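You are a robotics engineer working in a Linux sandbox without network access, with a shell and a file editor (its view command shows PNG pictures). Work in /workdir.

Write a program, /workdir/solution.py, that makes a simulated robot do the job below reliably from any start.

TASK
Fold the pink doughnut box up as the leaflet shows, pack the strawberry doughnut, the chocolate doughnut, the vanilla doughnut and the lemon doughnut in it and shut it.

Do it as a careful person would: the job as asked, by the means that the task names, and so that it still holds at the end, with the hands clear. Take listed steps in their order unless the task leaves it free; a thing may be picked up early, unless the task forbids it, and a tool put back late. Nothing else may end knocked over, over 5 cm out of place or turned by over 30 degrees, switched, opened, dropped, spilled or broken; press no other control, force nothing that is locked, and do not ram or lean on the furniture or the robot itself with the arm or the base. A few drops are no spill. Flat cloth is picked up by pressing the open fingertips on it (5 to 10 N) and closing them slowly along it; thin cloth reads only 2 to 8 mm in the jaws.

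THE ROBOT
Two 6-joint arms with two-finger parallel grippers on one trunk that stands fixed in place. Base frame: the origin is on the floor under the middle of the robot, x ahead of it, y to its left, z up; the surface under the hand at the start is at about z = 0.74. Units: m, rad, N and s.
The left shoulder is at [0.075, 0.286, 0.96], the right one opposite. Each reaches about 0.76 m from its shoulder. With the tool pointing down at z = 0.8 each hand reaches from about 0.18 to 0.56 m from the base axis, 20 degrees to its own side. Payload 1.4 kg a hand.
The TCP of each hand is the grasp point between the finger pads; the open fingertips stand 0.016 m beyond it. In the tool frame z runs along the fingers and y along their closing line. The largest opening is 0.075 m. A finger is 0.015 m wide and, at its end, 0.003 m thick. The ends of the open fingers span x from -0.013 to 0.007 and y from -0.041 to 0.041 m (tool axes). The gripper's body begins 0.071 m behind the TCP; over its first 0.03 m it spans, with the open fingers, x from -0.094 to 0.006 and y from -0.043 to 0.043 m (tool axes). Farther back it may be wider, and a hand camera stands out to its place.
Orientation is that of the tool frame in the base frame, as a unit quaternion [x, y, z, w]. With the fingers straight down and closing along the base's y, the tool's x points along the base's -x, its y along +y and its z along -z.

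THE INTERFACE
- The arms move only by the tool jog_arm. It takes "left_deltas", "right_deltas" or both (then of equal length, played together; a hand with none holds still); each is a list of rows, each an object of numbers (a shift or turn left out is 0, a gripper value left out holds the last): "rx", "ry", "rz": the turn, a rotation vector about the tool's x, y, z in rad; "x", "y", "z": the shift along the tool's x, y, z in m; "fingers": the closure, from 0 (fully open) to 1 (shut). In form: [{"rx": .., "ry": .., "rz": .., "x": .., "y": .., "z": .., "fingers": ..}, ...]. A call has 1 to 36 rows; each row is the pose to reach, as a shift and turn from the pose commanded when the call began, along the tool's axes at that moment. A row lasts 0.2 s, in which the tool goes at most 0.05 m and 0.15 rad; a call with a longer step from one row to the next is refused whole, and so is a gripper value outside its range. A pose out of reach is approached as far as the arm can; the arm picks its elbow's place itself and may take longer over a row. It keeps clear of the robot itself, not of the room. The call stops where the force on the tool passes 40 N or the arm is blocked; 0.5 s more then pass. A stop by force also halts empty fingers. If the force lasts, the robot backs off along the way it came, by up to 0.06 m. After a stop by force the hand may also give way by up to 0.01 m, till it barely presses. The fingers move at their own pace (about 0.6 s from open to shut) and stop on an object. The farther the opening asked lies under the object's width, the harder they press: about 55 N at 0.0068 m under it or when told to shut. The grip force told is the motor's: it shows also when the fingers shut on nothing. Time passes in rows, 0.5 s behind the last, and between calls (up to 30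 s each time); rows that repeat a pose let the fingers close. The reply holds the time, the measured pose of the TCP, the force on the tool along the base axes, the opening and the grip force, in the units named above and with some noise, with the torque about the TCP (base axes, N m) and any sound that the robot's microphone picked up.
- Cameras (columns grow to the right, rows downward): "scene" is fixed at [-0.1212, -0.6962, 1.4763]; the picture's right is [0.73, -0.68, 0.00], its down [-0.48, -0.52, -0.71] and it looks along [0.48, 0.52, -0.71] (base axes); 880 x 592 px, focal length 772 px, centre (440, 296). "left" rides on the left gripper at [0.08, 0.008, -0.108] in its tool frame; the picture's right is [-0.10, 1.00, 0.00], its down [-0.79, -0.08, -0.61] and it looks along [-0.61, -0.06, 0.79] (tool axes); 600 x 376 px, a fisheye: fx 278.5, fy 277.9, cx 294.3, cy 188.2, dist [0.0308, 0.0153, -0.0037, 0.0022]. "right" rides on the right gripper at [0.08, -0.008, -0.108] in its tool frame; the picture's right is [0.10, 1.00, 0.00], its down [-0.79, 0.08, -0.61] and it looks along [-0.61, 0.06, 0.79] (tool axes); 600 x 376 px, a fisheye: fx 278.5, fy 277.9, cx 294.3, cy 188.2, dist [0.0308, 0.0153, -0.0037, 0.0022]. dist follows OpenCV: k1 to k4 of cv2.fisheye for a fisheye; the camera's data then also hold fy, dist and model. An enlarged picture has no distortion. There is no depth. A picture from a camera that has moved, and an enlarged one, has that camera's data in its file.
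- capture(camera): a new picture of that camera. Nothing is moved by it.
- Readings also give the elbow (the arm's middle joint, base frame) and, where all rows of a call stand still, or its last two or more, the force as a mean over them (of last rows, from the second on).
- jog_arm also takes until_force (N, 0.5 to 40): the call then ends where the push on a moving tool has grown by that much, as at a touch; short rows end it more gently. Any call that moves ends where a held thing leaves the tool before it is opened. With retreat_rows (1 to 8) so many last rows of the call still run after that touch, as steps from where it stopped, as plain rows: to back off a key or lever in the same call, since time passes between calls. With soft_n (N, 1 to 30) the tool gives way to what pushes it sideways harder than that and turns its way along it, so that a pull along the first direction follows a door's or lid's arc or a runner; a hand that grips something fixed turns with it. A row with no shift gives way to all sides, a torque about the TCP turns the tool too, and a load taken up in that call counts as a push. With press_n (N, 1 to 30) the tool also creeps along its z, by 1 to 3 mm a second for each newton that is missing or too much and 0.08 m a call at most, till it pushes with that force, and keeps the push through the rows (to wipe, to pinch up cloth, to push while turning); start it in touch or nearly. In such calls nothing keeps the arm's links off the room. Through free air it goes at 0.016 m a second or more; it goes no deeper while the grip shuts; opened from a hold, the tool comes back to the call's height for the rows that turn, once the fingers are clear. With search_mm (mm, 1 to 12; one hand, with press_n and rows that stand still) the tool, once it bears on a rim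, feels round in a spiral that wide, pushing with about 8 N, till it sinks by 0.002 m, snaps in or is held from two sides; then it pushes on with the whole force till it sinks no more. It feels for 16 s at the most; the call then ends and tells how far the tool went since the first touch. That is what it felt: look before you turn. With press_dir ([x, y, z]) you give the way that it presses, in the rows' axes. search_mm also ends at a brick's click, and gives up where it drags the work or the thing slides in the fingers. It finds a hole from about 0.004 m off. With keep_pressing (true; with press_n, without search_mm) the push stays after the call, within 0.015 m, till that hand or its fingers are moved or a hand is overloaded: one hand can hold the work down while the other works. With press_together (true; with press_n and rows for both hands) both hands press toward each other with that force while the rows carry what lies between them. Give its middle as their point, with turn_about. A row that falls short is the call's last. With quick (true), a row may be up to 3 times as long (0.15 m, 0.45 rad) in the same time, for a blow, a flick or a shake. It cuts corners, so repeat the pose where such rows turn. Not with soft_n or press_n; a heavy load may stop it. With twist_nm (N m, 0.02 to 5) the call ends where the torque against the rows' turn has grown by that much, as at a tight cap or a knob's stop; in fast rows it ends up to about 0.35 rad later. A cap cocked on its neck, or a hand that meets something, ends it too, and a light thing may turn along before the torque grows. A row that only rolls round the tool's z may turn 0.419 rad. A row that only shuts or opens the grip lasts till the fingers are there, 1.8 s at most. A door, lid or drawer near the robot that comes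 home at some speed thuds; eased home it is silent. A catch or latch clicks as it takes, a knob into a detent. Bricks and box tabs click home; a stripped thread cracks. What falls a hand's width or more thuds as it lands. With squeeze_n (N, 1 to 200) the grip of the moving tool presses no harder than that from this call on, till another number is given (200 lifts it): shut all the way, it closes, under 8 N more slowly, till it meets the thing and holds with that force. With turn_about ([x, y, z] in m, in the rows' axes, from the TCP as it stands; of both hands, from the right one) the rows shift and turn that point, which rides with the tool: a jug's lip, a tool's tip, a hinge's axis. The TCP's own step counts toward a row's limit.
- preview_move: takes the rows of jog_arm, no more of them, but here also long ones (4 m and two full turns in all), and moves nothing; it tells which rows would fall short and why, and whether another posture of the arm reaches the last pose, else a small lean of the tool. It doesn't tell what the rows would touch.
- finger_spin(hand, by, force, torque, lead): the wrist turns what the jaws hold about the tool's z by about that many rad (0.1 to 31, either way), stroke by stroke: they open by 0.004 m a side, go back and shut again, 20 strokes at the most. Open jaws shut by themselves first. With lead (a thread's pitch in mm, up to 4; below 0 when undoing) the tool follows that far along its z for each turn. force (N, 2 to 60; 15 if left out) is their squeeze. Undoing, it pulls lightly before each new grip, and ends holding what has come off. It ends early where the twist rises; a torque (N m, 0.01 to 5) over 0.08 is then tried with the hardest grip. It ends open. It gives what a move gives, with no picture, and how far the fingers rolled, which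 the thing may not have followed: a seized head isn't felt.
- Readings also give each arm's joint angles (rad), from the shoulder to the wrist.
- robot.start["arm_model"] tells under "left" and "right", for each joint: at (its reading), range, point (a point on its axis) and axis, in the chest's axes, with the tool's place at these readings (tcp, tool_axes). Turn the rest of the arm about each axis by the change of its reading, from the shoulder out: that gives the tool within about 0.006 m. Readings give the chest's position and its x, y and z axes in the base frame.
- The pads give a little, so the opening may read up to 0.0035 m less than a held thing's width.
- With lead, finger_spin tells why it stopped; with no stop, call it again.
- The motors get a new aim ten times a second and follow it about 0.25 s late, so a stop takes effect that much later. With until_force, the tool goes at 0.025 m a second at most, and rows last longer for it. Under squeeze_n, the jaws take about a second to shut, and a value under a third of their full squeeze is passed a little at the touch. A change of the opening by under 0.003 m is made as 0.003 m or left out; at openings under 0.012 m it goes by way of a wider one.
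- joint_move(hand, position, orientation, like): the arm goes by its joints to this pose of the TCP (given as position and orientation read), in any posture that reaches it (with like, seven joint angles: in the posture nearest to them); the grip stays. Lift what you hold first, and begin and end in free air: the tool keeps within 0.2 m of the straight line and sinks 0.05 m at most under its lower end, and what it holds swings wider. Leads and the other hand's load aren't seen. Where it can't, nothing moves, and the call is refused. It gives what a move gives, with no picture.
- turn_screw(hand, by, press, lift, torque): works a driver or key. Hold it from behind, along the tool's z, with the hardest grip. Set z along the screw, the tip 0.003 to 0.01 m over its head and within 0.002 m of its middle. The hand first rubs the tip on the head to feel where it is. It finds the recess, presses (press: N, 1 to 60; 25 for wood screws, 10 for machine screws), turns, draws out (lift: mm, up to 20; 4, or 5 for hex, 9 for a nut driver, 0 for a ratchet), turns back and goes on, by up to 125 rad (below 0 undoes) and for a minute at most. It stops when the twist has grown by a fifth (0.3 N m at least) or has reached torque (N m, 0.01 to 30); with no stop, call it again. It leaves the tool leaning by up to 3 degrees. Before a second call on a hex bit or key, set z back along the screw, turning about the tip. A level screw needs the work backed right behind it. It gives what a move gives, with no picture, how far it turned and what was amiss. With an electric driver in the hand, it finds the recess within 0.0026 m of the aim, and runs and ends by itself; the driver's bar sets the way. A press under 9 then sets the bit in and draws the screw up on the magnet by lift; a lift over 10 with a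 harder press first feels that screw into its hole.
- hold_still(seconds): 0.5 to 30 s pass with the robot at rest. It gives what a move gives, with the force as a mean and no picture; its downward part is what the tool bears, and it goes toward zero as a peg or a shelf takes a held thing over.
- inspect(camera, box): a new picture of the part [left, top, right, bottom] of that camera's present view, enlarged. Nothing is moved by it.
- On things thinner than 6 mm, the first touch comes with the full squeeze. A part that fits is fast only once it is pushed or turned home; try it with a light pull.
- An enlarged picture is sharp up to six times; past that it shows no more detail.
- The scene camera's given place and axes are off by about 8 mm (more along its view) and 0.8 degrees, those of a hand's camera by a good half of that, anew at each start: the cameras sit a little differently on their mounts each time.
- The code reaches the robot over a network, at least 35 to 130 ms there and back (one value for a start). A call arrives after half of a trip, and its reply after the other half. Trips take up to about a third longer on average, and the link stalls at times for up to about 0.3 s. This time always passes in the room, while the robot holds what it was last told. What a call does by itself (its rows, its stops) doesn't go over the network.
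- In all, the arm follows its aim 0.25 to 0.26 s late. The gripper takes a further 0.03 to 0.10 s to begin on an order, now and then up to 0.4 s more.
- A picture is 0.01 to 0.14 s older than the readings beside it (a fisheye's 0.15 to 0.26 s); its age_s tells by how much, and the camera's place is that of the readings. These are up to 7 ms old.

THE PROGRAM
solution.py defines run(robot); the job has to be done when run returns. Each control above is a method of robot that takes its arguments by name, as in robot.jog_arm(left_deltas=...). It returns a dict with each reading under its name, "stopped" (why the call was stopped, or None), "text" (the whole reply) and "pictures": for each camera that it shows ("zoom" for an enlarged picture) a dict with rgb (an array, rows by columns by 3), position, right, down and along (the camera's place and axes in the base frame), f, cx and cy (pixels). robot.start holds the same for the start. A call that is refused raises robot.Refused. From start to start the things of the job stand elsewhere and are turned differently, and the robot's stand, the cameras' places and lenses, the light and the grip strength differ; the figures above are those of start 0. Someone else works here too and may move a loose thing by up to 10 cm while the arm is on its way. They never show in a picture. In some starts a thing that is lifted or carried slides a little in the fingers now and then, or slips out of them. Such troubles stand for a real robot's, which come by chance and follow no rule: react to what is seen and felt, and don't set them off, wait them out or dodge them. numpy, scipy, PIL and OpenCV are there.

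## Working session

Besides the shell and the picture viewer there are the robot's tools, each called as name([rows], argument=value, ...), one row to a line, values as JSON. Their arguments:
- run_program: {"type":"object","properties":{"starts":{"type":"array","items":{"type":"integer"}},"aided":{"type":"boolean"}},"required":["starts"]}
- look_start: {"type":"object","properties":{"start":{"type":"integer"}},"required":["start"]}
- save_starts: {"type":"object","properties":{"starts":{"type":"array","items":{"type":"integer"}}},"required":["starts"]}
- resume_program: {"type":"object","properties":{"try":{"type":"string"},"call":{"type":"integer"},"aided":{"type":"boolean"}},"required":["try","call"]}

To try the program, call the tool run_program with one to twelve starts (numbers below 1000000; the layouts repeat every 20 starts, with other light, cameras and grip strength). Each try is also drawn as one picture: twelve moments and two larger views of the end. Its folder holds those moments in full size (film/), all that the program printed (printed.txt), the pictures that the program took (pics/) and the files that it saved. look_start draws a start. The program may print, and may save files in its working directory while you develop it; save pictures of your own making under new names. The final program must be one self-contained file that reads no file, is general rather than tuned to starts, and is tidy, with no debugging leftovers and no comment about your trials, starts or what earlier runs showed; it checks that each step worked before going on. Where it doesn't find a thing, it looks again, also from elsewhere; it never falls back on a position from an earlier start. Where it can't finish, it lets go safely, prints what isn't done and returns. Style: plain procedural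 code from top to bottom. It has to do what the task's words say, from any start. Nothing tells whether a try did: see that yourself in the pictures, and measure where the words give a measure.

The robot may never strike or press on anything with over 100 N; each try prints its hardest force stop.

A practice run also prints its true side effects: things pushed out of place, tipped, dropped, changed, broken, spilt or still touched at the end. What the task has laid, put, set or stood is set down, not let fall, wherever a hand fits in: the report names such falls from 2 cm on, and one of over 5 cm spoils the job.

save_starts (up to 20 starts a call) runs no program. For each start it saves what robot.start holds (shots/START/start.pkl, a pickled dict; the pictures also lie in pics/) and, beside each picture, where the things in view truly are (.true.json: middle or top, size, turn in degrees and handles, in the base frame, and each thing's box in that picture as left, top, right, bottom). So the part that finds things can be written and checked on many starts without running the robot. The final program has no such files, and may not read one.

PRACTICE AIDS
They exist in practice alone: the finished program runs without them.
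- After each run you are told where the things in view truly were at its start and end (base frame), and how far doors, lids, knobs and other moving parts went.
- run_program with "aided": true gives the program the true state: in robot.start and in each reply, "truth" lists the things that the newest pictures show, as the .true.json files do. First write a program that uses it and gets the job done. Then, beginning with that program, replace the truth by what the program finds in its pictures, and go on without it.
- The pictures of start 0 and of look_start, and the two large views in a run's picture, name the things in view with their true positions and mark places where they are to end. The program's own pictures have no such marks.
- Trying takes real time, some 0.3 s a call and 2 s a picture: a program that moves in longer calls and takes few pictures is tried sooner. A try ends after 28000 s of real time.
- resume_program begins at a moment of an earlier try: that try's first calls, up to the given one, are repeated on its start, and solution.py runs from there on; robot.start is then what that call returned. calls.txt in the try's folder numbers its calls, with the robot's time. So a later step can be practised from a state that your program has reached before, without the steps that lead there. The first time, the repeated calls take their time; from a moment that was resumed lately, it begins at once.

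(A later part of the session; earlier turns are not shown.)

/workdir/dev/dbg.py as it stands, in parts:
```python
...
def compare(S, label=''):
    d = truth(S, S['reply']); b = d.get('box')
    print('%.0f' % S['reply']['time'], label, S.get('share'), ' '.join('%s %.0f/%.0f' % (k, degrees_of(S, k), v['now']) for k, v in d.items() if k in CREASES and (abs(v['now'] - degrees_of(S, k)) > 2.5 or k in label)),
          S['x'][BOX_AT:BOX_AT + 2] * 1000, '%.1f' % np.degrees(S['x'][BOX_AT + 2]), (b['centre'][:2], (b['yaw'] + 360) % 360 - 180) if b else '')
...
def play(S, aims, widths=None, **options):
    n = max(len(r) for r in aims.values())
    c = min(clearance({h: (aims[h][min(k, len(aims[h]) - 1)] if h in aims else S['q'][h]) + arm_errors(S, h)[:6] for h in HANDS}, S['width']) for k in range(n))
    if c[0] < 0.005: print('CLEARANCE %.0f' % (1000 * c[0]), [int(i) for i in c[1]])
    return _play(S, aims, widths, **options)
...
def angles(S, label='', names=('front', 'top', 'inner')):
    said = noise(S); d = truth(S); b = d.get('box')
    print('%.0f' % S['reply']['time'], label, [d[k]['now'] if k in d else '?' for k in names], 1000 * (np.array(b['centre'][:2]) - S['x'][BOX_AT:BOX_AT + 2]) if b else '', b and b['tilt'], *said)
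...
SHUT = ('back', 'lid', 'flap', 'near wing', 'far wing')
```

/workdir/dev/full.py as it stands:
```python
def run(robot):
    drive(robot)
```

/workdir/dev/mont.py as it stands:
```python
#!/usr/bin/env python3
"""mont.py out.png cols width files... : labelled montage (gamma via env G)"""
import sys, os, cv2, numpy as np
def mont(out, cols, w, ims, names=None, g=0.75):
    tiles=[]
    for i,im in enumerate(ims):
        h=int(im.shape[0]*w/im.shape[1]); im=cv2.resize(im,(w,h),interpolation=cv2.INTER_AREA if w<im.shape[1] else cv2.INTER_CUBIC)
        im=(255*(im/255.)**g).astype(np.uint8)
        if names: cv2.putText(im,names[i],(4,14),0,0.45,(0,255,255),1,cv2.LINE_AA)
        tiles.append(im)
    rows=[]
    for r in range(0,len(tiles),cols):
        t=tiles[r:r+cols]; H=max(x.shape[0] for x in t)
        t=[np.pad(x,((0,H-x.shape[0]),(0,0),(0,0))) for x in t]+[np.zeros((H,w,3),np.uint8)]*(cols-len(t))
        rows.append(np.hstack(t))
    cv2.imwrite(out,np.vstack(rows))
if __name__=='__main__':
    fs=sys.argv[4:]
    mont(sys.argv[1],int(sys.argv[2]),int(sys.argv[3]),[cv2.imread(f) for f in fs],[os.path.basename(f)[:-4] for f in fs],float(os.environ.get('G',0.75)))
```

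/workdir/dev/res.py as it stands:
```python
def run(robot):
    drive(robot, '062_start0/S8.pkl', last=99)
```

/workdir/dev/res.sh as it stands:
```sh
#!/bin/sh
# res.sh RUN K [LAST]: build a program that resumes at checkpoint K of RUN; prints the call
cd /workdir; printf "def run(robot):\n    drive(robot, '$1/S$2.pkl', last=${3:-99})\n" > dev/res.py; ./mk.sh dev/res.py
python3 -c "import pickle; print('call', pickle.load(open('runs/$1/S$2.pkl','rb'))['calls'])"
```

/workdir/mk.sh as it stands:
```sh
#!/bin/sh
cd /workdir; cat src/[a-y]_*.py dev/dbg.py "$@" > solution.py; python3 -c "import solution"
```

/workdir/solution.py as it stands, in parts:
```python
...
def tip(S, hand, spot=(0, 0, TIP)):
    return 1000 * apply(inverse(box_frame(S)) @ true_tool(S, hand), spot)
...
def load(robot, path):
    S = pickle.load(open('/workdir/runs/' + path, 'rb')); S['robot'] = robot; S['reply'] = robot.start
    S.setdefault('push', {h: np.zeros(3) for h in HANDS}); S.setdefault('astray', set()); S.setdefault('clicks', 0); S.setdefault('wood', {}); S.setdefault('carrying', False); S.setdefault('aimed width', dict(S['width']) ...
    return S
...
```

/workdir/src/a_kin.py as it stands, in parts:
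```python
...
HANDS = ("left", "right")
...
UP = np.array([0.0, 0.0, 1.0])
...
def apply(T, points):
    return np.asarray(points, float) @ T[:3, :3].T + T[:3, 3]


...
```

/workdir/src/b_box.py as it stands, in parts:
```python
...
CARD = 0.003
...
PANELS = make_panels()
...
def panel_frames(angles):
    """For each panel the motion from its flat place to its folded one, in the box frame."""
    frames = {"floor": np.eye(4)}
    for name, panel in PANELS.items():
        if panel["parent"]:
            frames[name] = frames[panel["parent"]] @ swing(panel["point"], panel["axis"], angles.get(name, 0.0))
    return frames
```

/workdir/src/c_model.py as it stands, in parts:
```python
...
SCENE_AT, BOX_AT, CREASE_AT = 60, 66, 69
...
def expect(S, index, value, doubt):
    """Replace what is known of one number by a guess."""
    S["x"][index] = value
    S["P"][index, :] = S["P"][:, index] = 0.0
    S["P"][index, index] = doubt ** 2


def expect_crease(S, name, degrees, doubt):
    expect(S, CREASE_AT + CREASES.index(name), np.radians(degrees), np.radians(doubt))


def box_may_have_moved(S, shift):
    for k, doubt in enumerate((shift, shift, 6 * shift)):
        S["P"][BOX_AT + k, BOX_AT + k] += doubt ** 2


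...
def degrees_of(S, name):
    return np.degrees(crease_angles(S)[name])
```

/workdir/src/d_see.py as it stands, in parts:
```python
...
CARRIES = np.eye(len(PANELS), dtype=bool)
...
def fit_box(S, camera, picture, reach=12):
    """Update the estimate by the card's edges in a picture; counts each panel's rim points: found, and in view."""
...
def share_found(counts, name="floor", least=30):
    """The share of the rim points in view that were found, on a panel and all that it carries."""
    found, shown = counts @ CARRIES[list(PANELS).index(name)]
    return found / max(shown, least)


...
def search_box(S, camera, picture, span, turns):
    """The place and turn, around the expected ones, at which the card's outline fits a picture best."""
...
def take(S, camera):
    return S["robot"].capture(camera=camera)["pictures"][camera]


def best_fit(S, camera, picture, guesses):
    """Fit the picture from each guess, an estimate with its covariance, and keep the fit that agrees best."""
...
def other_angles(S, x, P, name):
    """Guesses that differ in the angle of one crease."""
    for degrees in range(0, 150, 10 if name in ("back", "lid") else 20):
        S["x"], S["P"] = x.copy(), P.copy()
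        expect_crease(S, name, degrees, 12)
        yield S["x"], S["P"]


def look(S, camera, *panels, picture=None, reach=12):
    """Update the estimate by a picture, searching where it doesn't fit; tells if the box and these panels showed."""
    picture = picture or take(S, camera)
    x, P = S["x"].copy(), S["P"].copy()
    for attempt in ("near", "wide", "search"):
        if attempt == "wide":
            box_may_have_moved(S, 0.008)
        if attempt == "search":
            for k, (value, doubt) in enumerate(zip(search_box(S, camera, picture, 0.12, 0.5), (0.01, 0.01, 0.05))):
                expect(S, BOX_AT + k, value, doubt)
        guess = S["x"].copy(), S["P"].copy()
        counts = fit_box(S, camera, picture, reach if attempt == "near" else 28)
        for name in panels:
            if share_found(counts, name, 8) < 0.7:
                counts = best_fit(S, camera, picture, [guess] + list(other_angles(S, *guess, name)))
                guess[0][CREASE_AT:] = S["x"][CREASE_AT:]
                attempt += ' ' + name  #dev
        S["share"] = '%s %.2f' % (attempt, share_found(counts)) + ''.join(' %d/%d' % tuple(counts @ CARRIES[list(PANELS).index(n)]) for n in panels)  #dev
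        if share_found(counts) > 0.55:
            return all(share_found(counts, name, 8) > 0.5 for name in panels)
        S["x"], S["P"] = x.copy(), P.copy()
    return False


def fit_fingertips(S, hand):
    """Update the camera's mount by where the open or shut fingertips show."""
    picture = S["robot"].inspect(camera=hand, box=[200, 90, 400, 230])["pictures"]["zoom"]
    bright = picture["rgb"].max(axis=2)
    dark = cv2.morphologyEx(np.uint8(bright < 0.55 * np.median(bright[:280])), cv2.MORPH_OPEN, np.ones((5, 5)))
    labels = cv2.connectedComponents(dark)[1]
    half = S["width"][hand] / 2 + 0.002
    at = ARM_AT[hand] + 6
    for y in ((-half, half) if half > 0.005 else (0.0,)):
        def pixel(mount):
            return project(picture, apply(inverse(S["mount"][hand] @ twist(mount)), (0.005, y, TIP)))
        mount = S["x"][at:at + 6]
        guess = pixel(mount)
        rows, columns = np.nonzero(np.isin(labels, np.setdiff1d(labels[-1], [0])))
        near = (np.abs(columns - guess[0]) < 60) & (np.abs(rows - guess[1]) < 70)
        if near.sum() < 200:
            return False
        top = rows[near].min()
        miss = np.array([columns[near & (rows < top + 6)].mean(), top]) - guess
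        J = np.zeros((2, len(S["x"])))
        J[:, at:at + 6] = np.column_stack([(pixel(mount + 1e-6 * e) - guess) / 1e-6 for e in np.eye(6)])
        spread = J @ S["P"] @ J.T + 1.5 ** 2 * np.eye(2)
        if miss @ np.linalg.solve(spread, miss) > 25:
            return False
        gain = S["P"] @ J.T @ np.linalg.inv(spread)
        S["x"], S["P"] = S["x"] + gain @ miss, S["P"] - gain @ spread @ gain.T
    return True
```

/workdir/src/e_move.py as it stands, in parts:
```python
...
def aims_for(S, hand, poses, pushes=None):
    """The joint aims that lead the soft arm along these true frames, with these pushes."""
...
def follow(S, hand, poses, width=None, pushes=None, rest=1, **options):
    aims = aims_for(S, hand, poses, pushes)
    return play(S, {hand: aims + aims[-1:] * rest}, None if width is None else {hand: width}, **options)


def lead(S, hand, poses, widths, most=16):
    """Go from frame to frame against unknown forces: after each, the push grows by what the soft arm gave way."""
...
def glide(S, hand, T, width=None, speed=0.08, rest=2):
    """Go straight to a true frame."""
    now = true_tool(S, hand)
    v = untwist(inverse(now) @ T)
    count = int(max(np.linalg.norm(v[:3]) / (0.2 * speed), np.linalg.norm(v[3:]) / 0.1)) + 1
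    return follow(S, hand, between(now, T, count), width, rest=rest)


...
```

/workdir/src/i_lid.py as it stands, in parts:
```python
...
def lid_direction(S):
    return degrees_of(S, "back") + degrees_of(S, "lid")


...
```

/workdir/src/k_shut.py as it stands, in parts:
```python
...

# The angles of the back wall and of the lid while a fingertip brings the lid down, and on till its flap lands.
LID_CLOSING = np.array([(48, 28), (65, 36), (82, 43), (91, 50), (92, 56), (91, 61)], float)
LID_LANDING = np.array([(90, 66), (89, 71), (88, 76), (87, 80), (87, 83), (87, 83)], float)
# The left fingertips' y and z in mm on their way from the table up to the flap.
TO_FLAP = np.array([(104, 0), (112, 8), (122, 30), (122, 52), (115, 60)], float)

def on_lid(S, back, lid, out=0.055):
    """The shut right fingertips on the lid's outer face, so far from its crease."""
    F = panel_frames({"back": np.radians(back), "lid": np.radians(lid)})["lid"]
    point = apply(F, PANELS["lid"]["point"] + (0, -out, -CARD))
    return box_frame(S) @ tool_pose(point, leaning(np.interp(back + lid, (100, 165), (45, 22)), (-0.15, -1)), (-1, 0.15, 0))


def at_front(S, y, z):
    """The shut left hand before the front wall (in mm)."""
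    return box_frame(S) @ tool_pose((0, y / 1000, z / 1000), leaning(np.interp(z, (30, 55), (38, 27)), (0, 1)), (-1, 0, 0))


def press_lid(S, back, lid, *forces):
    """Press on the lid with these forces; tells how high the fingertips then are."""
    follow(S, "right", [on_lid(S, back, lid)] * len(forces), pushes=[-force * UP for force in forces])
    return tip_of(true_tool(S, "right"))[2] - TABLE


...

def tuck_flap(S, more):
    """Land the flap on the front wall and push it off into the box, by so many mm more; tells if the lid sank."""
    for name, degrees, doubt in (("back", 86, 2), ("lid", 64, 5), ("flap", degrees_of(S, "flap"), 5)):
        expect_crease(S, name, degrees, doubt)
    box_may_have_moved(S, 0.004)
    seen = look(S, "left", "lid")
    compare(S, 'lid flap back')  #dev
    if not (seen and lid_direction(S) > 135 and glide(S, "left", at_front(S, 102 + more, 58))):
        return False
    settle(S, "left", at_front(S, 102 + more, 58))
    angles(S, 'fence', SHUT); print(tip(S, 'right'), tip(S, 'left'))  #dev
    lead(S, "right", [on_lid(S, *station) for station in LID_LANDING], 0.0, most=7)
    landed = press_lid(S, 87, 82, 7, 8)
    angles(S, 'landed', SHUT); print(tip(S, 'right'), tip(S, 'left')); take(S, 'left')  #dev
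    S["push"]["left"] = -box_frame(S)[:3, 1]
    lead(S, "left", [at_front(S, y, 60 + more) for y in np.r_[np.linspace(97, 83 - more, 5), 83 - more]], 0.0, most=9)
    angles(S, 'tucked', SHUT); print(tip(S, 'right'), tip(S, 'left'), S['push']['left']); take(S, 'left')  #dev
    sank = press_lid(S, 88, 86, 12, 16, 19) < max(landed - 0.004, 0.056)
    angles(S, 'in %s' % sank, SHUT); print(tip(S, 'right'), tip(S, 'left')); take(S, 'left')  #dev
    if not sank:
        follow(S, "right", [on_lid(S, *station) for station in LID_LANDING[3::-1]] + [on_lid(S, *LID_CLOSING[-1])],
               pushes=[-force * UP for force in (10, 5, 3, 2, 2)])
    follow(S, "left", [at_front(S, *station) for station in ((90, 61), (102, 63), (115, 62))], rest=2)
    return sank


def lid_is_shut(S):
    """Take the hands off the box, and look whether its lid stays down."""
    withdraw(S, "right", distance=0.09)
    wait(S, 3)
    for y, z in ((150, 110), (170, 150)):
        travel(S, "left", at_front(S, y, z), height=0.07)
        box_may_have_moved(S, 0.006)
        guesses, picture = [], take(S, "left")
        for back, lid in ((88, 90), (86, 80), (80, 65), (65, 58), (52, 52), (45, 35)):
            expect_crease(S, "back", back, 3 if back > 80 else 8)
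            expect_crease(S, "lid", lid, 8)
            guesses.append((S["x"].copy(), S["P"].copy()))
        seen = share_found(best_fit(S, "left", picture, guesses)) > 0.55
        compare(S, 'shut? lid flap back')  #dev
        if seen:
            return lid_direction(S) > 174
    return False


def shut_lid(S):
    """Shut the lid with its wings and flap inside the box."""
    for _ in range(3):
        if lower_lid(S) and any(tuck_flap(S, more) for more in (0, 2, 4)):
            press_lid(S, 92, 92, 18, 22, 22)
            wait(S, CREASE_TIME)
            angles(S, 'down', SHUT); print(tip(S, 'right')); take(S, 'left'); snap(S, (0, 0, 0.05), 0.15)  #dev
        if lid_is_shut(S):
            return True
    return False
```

```bash
cd /workdir && cut -c1-200 runs/064_start0/printed.txt | head -42; ls runs/064_start0/pics | grep left.png | head -20 | tr '\n' ' '
```

```text
1195 lid back back near 0.94 182/186 211/216 top 85/74 inner 91/105 lid 31/34 [ 356.3 -131.6] 0.7 ([0.343, -0.141], -1.0)
1217 lid flap back near 0.99 47/47 top 85/74 lid 67/68 inner 91/105 flap 82/79 back 85/84 [ 354.9 -130.8] 0.2 ([0.343, -0.138], -1.0)
1219 fence [83.8, 67.6, 79.0, 89.0, 89.7] [-11.9  -7.2] 0
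[ -0.  -51.4  77.1] [  0.1 102.1  57.5]
1225 landed [86.3, 82.4, 72.7, 89.0, 89.6] [-11.9  -7.2] 0
[  0.6 -46.2  61. ] [  0.2 101.7  57.5]
1230 tucked [86.3, 82.4, 73.0, 89.0, '?'] [-11.9  -7.2] 0
[  0.5 -46.6  60.8] [-0.1 92.9 60.5] [ 0.7 -5.6 -2.8]
1232 in False [86.3, 82.4, 73.2, 89.0, '?'] [-11.9  -7.2] 0
[  0.7 -48.2  61.2] [ 0.  92.4 60.6]
1235 lid flap back near lid 0.70 74/85 lid 77/76 top 85/74 flap 82/78 inner 91/105 back 84/86 [ 352.8 -139.2] 1.1 ([0.34, -0.156], -1.0)
1245 fence [85.4, 75.4, 78.4, 89.0, 89.6] [-12.8 -16.8] 0
[  1.1 -43.4  72.8] [  0.2 103.3  58.4]
1251 landed [86.9, 81.8, 72.7, 89.0, 89.6] [-12.8 -16.8] 0
[ -0.3 -46.3  62.7] [  1.3 102.7  58.5]
1256 tucked [86.6, 84.9, 63.9, 89.0, 89.5] [-12.8 -17.8] 0
[ -0.2 -49.7  59.7] [-1.5 80.6 62.2] [-0.3 -0.7 -0.2]
1258 in True [88.4, 88.5, 33.0, '?', 89.5] [-12.8 -17.8] 0
[  0.5 -49.5  54.3] [-1.8 80.2 62.3]
1266 down [90.7, 87.5, 17.5, '?', 89.5] [-12.8 -17.8] 0
[ -1.5 -48.2  52.1]
1274 shut? lid flap back near lid 0.70 74/85 lid 54/58 flap 82/40 top 85/74 inner 91/105 back 57/66 near back ear 91/88 [ 353.8 -147.4] 0.8 ([0.34, -0.156], -1.0)
1280 lid back back near 0.92 87/97 97/110 top 85/74 flap 82/40 inner 91/105 lid 54/55 [ 354.3 -148.5] 0.7 ([0.34, -0.156], -1.0)
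1302 lid flap back wide lid 0.56 43/108 top 85/74 lid 47/56 inner 91/105 back 86/79 far wing 91/87 near wing 89/85 far back ear 90/134 near back ear 91/131 flap 82/40 [ 350.9 -129.6] 1.0 ([0.341, -0.1
1302 lid flap back near lid 0.97 59/62 top 85/74 lid 57/56 inner 91/105 back 86/79 far wing 91/87 near wing 89/85 far back ear 90/134 near back ear 91/131 flap 76/40 [ 351.4 -128.7] 1.0 ([0.341, -0.13
1324 fence [83.4, 61.1, 39.6, '?', 87.7] [-10.4  -7.3] 0
[  2.3 -60.3  78.3] [ -1.1 105.5  57.4]
1330 landed [84.6, 71.7, 30.8, '?', 87.8] [-14.4   7.7] 0
[ -1.4 -43.6  69.1] [ -1.3 113.1  53.9]
1335 tucked [83.4, 66.5, 69.4, 87.3, '?'] [-13.4   6.7] 0
[ -1.3 -47.6  73.7] [-3.9 95.8 51.2] [ 2.4 -8.4 -2.2]
1337 in False [84.6, 71.5, 86.9, 87.3, '?'] [-13.4   6.7] 0
[ -2.5 -49.5  70.6] [-3.9 95.3 50. ]
1340 lid flap back near lid 0.82 71/85 lid 77/76 top 85/74 flap 76/57 inner 91/105 back 84/86 [ 353.6 -139.4] 0.9 ([0.34, -0.157], -1.0)
1350 fence [85.4, 75.9, 56.8, 87.4, '?'] [-13.6 -17.6] 0
[ -2.2 -41.6  73.1] [ -0.6 107.4  56.7]
1356 landed [86.8, 86.2, 56.7, 87.6, '?'] [-13.6 -17.6] 0
[ -1.3 -49.2  58.3] [ -1.5 107.7  55.1]
1361 tucked [86.8, 86.8, 55.4, 87.6, '?'] [-13.6 -17.6] 0
[ -1.6 -48.8  57.2] [-0.2 78.3 64.5] [ 0.1 -0.9 -0.8]
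1363 in True [87.8, 90.0, 18.9, 87.6, '?'] [-13.6 -17.6] 0
[ -0.5 -50.2  53.2] [-0.3 78.  64.5]
746_left.png 762_left.png 774_left.png 782_left.png 785_left.png 788_left.png 800_left.png 808_left.png 811_left.png 816_left.png 821_left.png 825_left.png 841_left.png 842_left.png 856_left.png 864_left.png 867_left.png 870_left.png 884_left.png 892_left.png 
```

```bash
cd /workdir/runs/064_start0/pics && python3 ../../../dev/mont.py /workdir/m.png 3 560 782_left.png 785_left.png 788_left.png 800_left.png 808_left.png 811_left.png; cd /workdir; cat > a.py <<'E'
from solution import *
L = pickle.load(open('runs/064_start0/log.pkl','rb'))
S = pickle.load(open('runs/064_start0/S.pkl','rb'))
for e in L:
    t = e['reply']['time']
    if 1217 < t < 1236:
        for k in ('aim', 'q', 'way', 'push'): S[k] = e[k]
        S['x'] = e['x']
        r = e['reply']; print('%.1f'%t, tip(S,'left'), e['push']['left'], r['left_wrist_force'], '|', tip(S,'right'), e['push']['right'], r['right_wrist_force'])
E
python3 a.py
```

```text
1218.1 [  0.4 100.5  58.3] [0. 0. 0.] [-3.9, 3.9, 0.0] | [ -0.  -51.4  77.2] [ 0.5  1.2 -3.4] [-1.8, 0.3, 2.9]
1219.1 [  0.1 102.1  57.5] [0. 0. 0.] [-3.3, 2.7, -0.4] | [ -0.  -51.4  77.1] [ 0.5  1.2 -3.4] [-1.1, -0.8, 1.8]
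1220.0 [  0.2 102.3  57.5] [0. 0. 0.] [-2.4, 3.0, 0.2] | [  0.1 -47.6  74.4] [ 0.5  1.2 -3.4] [-1.7, -1.5, 2.2]
1220.8 [  0.2 102.3  57.5] [0. 0. 0.] [-2.7, 2.6, 0.4] | [  0.3 -45.2  71.8] [ 0.5  1.2 -3.4] [-2.9, -1.2, 2.4]
1221.6 [  0.2 102.1  57.5] [0. 0. 0.] [-3.0, 2.5, 0.3] | [  0.2 -43.2  67.6] [ 0.4  1.  -3.4] [-3.4, -0.9, 2.2]
1222.5 [  0.2 102.1  57.5] [0. 0. 0.] [-3.3, 2.5, 0.0] | [ -0.1 -44.2  65.9] [ 0.3  0.5 -3.1] [-1.7, 0.8, 2.8]
1223.3 [  0.3 102.   57.6] [0. 0. 0.] [-2.6, 3.1, 0.2] | [ -0.1 -44.2  63.8] [ 0.3  0.3 -3.3] [-0.1, 1.0, 3.1]
1224.1 [  0.3 101.9  57.6] [0. 0. 0.] [-2.8, 2.2, 0.9] | [ -0.2 -44.1  62.2] [ 0.5  0.3 -3.8] [-0.3, 0.3, 4.2]
1225.3 [  0.2 101.7  57.5] [0. 0. 0.] [-3.2, 1.8, 0.7] | [  0.6 -46.2  61. ] [-0. -0. -8.] [1.7, 0.4, 4.2]
1226.3 [ 1.  95.8 60.4] [ 0. -1. -0.] [-3.0, 3.5, 1.5] | [  0.6 -46.3  61. ] [-0. -0. -8.] [1.8, 1.1, 6.2]
1227.1 [ 1.3 94.1 60.4] [-0.2 -0.7  0.1] [-4.0, 3.2, 0.5] | [  0.6 -46.2  61. ] [-0. -0. -8.] [1.8, 0.6, 5.0]
1227.8 [ 1.  94.  60.6] [-0.3 -0.8  0. ] [-3.3, 4.4, 1.3] | [  0.5 -46.2  60.9] [-0. -0. -8.] [1.2, 0.0, 5.3]
1228.7 [ 0.2 93.5 60.4] [-0.2 -1.7 -0.5] [-2.8, 6.6, 2.1] | [  0.6 -46.4  60.9] [-0. -0. -8.] [2.0, -0.1, 5.6]
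1229.4 [ 0.4 93.3 60.6] [ 0.2 -3.3 -1.5] [-3.2, 9.3, 3.7] | [  0.6 -46.5  60.8] [-0. -0. -8.] [1.1, -0.4, 6.2]
1230.2 [-0.1 92.9 60.5] [ 0.7 -5.6 -2.8] [-1.9, 8.3, 4.4] | [  0.5 -46.6  60.8] [-0. -0. -8.] [1.5, -0.8, 7.4]
1231.8 [ 0.  92.4 60.6] [ 0.7 -5.6 -2.8] [-2.0, 9.6, 4.2] | [  0.7 -48.2  61.2] [ -0.  -0. -19.] [-0.8, -2.9, 23.3]
1233.8 [-7.5 71.3 63.4] [ 0.7 -5.6 -2.8] [-1.6, 2.7, 1.0] | [  1.  -51.8  71.2] [-0. -0. -2.] [2.7, 0.0, -1.6]
1235.4 [ -0.  115.   61.7] [0. 0. 0.] [2.6, -2.0, -0.7] | [ -0.2 -51.6  72.4] [-0. -0. -2.] [3.7, 0.4, -0.5]
```

View /workdir/m.png

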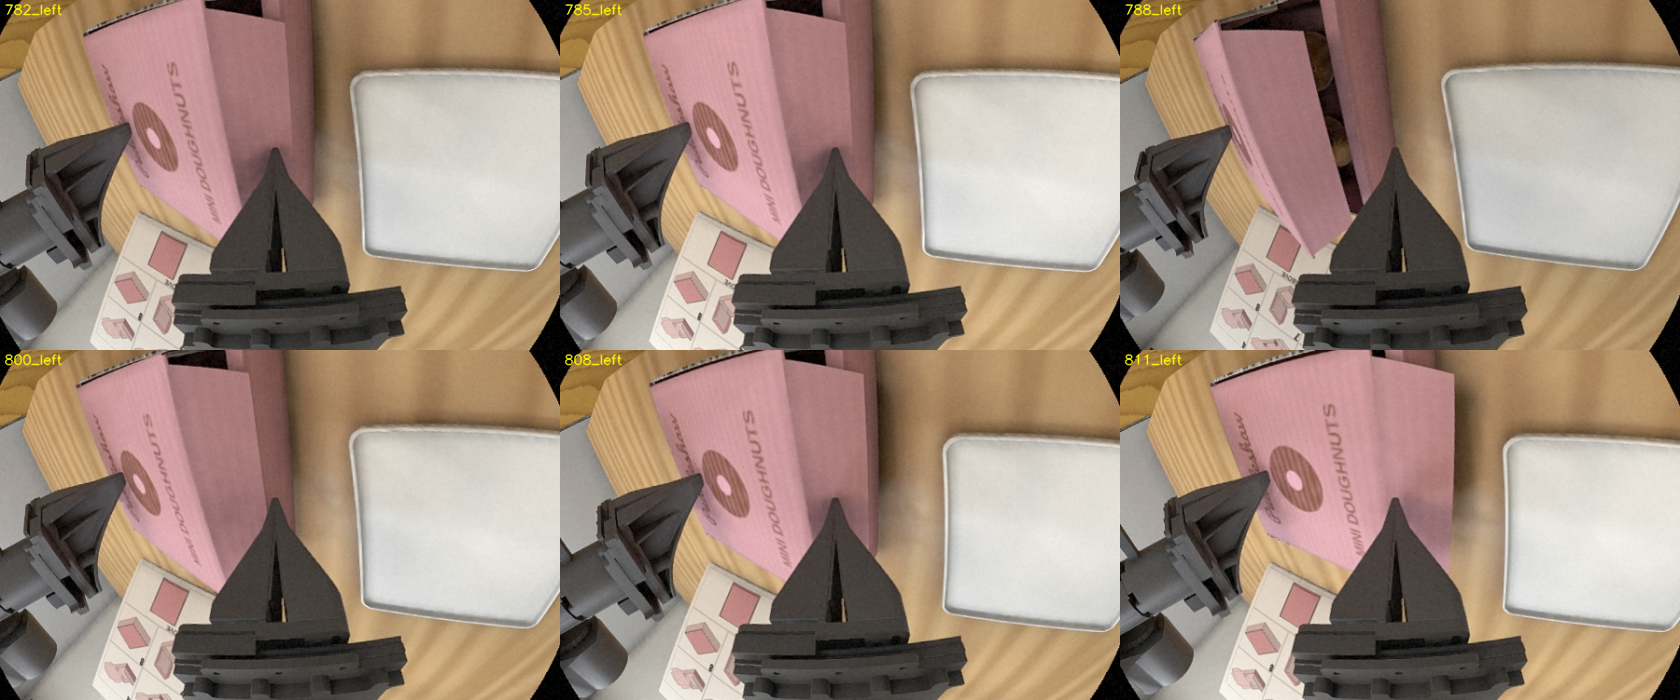

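```bash
cd /workdir && python3 - <<'E'
s = open('src/k_shut.py').read()
i, j = s.index('def tuck_flap('), s.index('def lid_is_shut(')
s = s[:i] + '''def see_lid(S, back, lid):
    """Measure the held lid, which stands at about these angles, from before the box."""
    for name, degrees, doubt in (("back", back, 1.5), ("lid", lid, 4), ("flap", degrees_of(S, "flap"), 3)):
        expect_crease(S, name, degrees, doubt)
    box_may_have_moved(S, 0.004)
    seen = look(S, "left", "lid")
    compare(S, 'lid flap back')  #dev
    return seen and lid_direction(S) > 135


def tuck_flap(S, inward):
    """Bend the flap inward to this angle above the front wall, and lower it into the box; tells if it went in."""
    if not (see_lid(S, 85, 67) and lead(S, "right", [on_lid(S, *station) for station in LID_HOVER], 0.0, most=7)
            and see_lid(S, 85.5, 77)):
        return False
    start = min(lid_direction(S), 166)
    poses = [on_flap(S, start, flap) for flap in np.r_[np.linspace(70, inward, 6), inward]]
    glide(S, "left", on_flap(S, start, 45), rest=0)
    glide(S, "left", on_flap(S, start, 60))
    lead(S, "left", poses, 0.0, most=4.5)
    angles(S, 'tucked', SHUT); print(tip(S, 'right'), S['push']['right'], tip(S, 'left'), S['push']['left']); take(S, 'left')  #dev
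    steps = np.r_[np.linspace(0, 1, 7), 1, 1, 1]
    ways = {"left": [on_flap(S, start + share * (169 - start), inward - 5 * share) for share in steps],
            "right": [on_lid(S, 87, 76 + 10 * share) for share in steps]}
    pushes = {"left": [S["push"]["left"]] * len(steps), "right": S["push"]["right"] - np.outer(np.arange(len(steps)), UP)}
    play(S, {hand: aims_for(S, hand, ways[hand], pushes[hand]) for hand in HANDS})
    angles(S, 'lowered', SHUT); print(tip(S, 'right'), tip(S, 'left')); take(S, 'left')  #dev
    press_lid(S, 88, 86, 9)
    follow(S, "left", [at_front(S, *station) for station in ((88, 59), (98, 61), (115, 62))], rest=2)
    sank = press_lid(S, 89, 90, 9, 11, 11) < 0.0555
    angles(S, 'in %s' % sank, SHUT); print(tip(S, 'right'), tip(S, 'left')); take(S, 'left')  #dev
    if not sank:
        lead(S, "right", [on_lid(S, *station) for station in np.r_[LID_HOVER[::-1], LID_CLOSING[-1:]]], 0.0, most=3)
    return sank


''' + s[j:]
s = s.replace('''LID_LANDING = np.array([(90, 66), (89, 71), (88, 76), (87, 80), (87, 83), (87, 83)], float)''', '''LID_HOVER = np.array([(90, 65), (89, 69), (88, 73), (87, 76), (87, 76)], float)''')
s = s.replace('and on till its flap lands.', 'and on till its flap nearly lands.')
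s = s.replace('''def press_lid(''', '''def on_flap(S, direction, flap):
    """The shut left fingertips on the flap's outer face, with the lid in this direction."""
    F = panel_frames(dict(zip(("back", "lid", "flap"), np.radians((86, direction - 86, flap)))))["flap"]
    return at_front(S, *1000 * apply(F, PANELS["flap"]["point"] + (0, -0.028, -CARD))[1:])


def press_lid(''')
s = s.replace('any(tuck_flap(S, more) for more in (0, 2, 4))', 'any(tuck_flap(S, inward) for inward in (108, 116, 124))')
s = s.replace('(122, 52), (115, 60)]', '(122, 52), (117, 62)]')
open('src/k_shut.py', 'w').write(s)

s = open('src/d_see.py').read()
i, j = s.index('def look('), s.index('def fit_fingertips(')
s = s[:i] + '''def look(S, camera, *panels, picture=None, reach=12):
    """Update the estimate by a picture, searching where it fits badly; tells if the box and these panels showed."""
    picture = picture or take(S, camera)
    x, P = S["x"].copy(), S["P"].copy()
    needed, best = 0.55, (False, x, P)
    for attempt in ("near", "wide", "search"):
        S["x"], S["P"] = x.copy(), P.copy()
        if attempt == "wide":
            box_may_have_moved(S, 0.008)
        if attempt == "search":
            for k, (value, doubt) in enumerate(zip(search_box(S, camera, picture, 0.12, 0.5), (0.01, 0.01, 0.05))):
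                expect(S, BOX_AT + k, value, doubt)
        guess = S["x"].copy(), S["P"].copy()
        counts = fit_box(S, camera, picture, reach if attempt == "near" else 28)
        for name in panels:
            if share_found(counts, name, 8) < 0.7:
                counts = best_fit(S, camera, picture, [guess] + list(other_angles(S, *guess, name)))
                guess[0][CREASE_AT:] = S["x"][CREASE_AT:]
                attempt += ' ' + name  #dev
        if share_found(counts) > needed:
            needed = share_found(counts) + 0.08
            best = (all(share_found(counts, name, 8) > 0.5 for name in panels), S["x"], S["P"])
            S["share"] = '%s %.2f' % (attempt, share_found(counts)) + ''.join(' %d/%d' % tuple(counts @ CARRIES[list(PANELS).index(n)]) for n in panels)  #dev
        if needed > 0.88:
            break
    seen, S["x"], S["P"] = best
    if needed == 0.55: S['share'] = 'NOT SEEN'  #dev
    return seen


''' + s[j:]
open('src/d_see.py', 'w').write(s)
E
dev/res.sh 062_start0 8
```

```text
call 678
```

resume_program(try="062_start0", call=678, aided=true)

```text
start 0: the program ran to its end; ended at 1268 s after 65 calls; force stops 0; side effects: none; picture: runs/065_start0/film.png
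truly, at the start (base frame, m): pink doughnut box middle [0.413, -0.238, 0.741], turned -176.0 degrees; strawberry doughnut middle [0.336, 0.124, 0.755], turned -171.0 degrees; pink doughnut box inside top [0.413, -0.24, 0.743], turned -176.0 degrees; chocolate doughnut middle [0.35, 0.04, 0.755], turned -101.0 degrees; vanilla doughnut middle [0.421, 0.138, 0.754], turned -31.0 degrees; lemon doughnut middle [0.434, 0.054, 0.755], turned 39.0 degrees; pink doughnut box right front ear middle [0.289, -0.124, 0.741], turned to -0.0 degrees (shut 90.0, open 0.0); pink doughnut box right side middle [0.298, -0.247, 0.741], turned to 0.0 degrees (shut 90.0, open 0.0); pink doughnut box front wall middle [0.404, -0.118, 0.741], turned to -0.0 degrees (shut 90.0, open 0.0); pink doughnut box wall top middle [0.402, -0.09, 0.741], turned to 0.0 degrees (shut 90.0, open 0.0); doughnut tray middle [0.385, 0.089, 0.745], turned -81.0 degrees; pink doughnut box inner wall middle [0.4, -0.064, 0.741], turned to 0.0 degrees (shut 90.0, open 0.0); pink doughnut box left front ear middle [0.519, -0.108, 0.741], turned to -0.0 degrees (shut 90.0, open 0.0); pink doughnut box right back ear middle [0.307, -0.366, 0.741], turned to 0.0 degrees (shut 90.0, open 0.0); pink doughnut box left side middle [0.528, -0.23, 0.741], turned to 0.0 degrees (shut 90.0, open 0.0); pink doughnut box back wall middle [0.422, -0.359, 0.741], turned to 0.0 degrees (shut 90.0, open 0.0)
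truly, at the end (base frame, m): pink doughnut box middle [0.343, -0.145, 0.741], turned 178.0 degrees; pink doughnut box inside top [0.343, -0.147, 0.743], turned 178.0 degrees; doughnut tray middle [0.385, 0.089, 0.745], turned -81.0 degrees; pink doughnut box back wall middle [0.34, -0.243, 0.766], turned to 87.4 degrees (shut 90.0, open 0.0); pink doughnut box right back ear middle [0.276, -0.237, 0.766], turned to 89.4 degrees (shut 90.0, open 0.0); pink doughnut box wall top middle [0.346, -0.052, 0.79], turned to 74.1 degrees (shut 90.0, open 0.0); pink doughnut box front wall middle [0.346, -0.049, 0.766], turned to 89.7 degrees (shut 90.0, open 0.0); pink doughnut box inner wall middle [0.346, -0.056, 0.768], turned to 104.7 degrees (shut 90.0, open 0.0); pink doughnut box right front ear middle [0.283, -0.05, 0.766], turned to 89.6 degrees (shut 90.0, open 0.0); pink doughnut box lid flap middle [0.346, -0.06, 0.766], turned to 86.1 degrees (shut 90.0, open 0.0); pink doughnut box lid middle [0.343, -0.153, 0.788], turned to 93.6 degrees (shut 90.0, open 0.0); pink doughnut box right lid wing middle [0.256, -0.147, 0.769], turned to 88.9 degrees (shut 90.0, open 0.0); pink doughnut box left lid wing middle [0.43, -0.152, 0.769], turned to 89.3 degrees (shut 90.0, open 0.0); pink doughnut box right side middle [0.251, -0.143, 0.766], turned to 89.6 degrees (shut 90.0, open 0.0); pink doughnut box left side middle [0.435, -0.148, 0.766], turned to 89.6 degrees (shut 90.0, open 0.0)
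truly, parts that move: pink doughnut box right front ear turns from 90 (shut) to 0 (open) degrees: -0 at the start, -0 to 89.6 on the way, 89.6 at the end; pink doughnut box right side turns from 90 (shut) to 0 (open) degrees: 0 at the start, 0 to 89.6 on the way, 89.6 at the end; pink doughnut box front wall turns from 90 (shut) to 0 (open) degrees: -0 at the start, -0 to 89.7 on the way, 89.7 at the end; pink doughnut box wall top turns from 90 (shut) to 0 (open) degrees: 0 at the start, 0 to 74.1 on the way, 74.1 at the end; pink doughnut box inner wall turns from 90 (shut) to 0 (open) degrees: 0 at the start, 0 to 104.7 on the way, 104.7 at the end; pink doughnut box left front ear turns from 90 (shut) to 0 (open) degrees: -0 at the start, -0 to -0 on the way, -0 at the end; pink doughnut box right back ear turns from 90 (shut) to 0 (open) degrees: 0 at the start, 0 to 91 on the way, 89.4 at the end; pink doughnut box left side turns from 90 (shut) to 0 (open) degrees: 0 at the start, 0 to 89.6 on the way, 89.6 at the end
1195 lid back back near 0.93 183/187 212/217 top 85/74 inner 91/105 lid 31/34 [ 356.  -131.6] 0.7 ([0.343, -0.141], -1.0)
1217 lid flap back near 1.00 51/51 top 85/74 lid 67/67 inner 91/105 flap 82/79 back 84/84 [ 354.9 -129.9] 0.2 ([0.343, -0.137], -1.0)
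1221 lid flap back near 0.92 76/77 flap 82/79 top 85/74 lid 76/75 inner 91/105 back 87/87 [ 356.3 -130.8] -0.1 ([0.343, -0.137], -1.0)
1229 tucked [85.8, 77.9, 96.4, 89.0, 89.7] [-13.3 -11.2] 0
[ -0.5 -46.   67.1] [ 0.2  0.6 -2.8] [ 0.4 77.7 75.5] [ 0.8 -3.1 -1.4]
1232 lowered [87.5, 94.5, 85.3, '?', 89.3] [-13.3 -14.2] 0
[ -0.4 -46.8  49. ] [ 0.8 74.5 58.7]
1236 in True [87.5, 94.5, 85.2, '?', 89.3] [-13.3 -14.2] 0
[  0.1 -47.7  48.5] [  1.8 114.2  61.2]
1243 down [88.6, 93.5, 86.5, 88.9, 89.3] [-13.3 -14.2] 0
[  0.5 -48.6  49.4]
1251 shut? lid flap back near 0.92 76/77 top 85/74 lid 91/94 inner 91/105 flap 82/86 back 92/87 [ 358.4 -138. ] -0.3 ([0.343, -0.145], -2.0)
1251 STEP 8 True ['?', '?', 89.4, 89.4, '?', '?', 89.7, 74.1, 104.7, 87.4, 93.6, '?', 89.3, 86.1] [-15.4  -7. ] 0
travel missed by [11.  -5.3 -1.6] time: 1258.7
left_position: [0.3515, 0.0152, 0.8711]
left_orientation: [0.006, 0.971, -0.24, 0.007]
left_wrist_force: [2.4, -1.8, -0.2]
left_mean force: [2.38, -1.55, -0.21]
left_torque: [-0.03, -0.06
1268 END ['?', '?', 89.4, 89.4, '?', '?', 89.7, 74.1, 104.7, 87.4, 93.6, 88.9, '?', 86.1] [-15.4  -7. ] 0
ALERTS []
8:ok@734/1254s/cpu4
```

View /workdir/runs/065_start0/film.png

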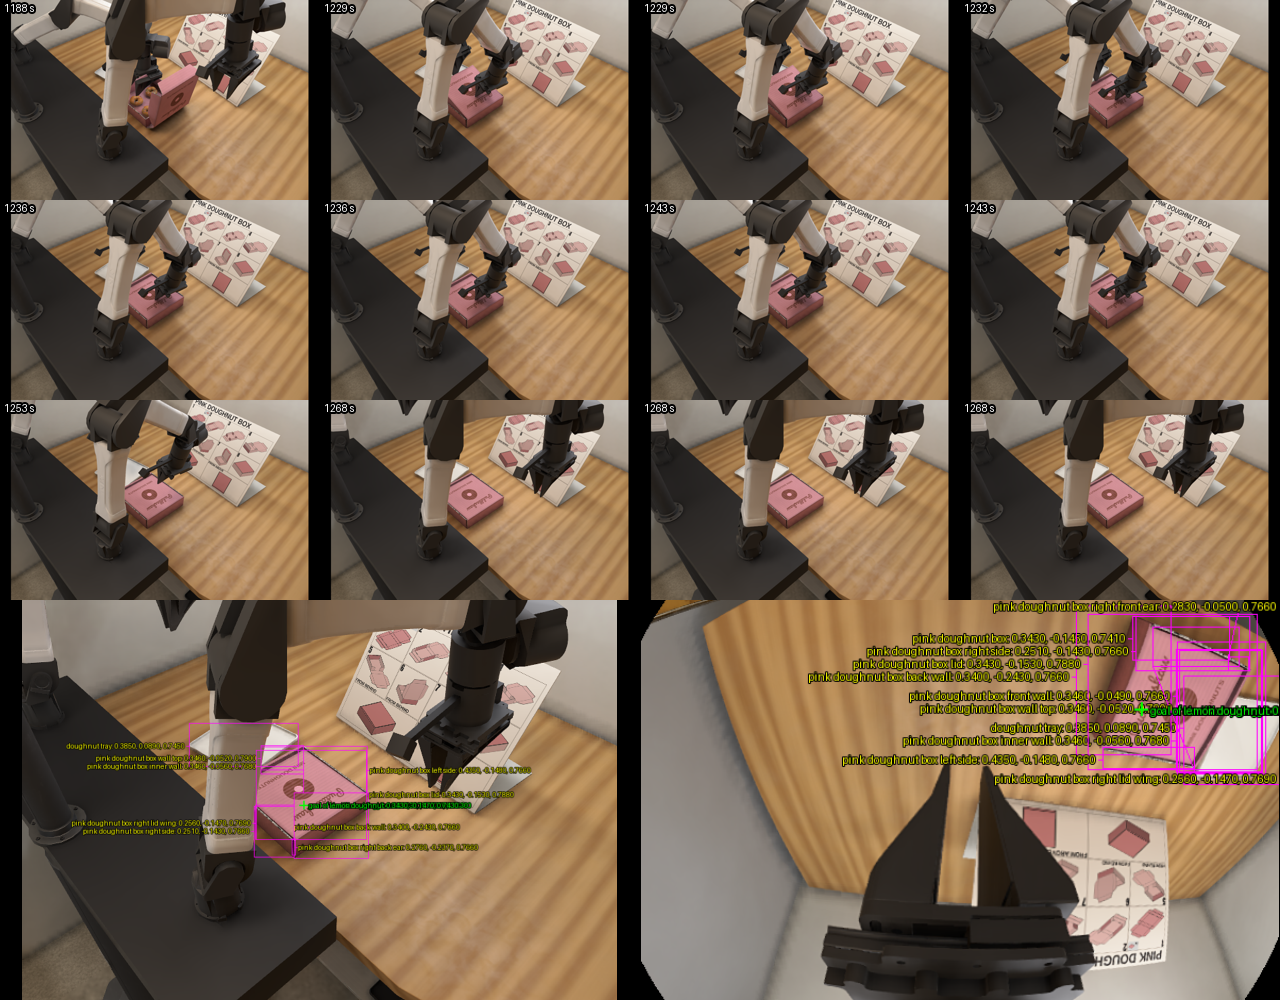

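```bash
cd /workdir && ./mk.sh dev/full.py && cp -r src src_0812
```

```text
(no output)
```

```bash
cd /workdir && sed -i 's/press_lid(S, 92, 92, 18, 22, 22)/press_lid(S, 92, 90, 13, 16, 16)/' src/k_shut.py && ./mk.sh dev/full.py
```

```text
(no output)
```

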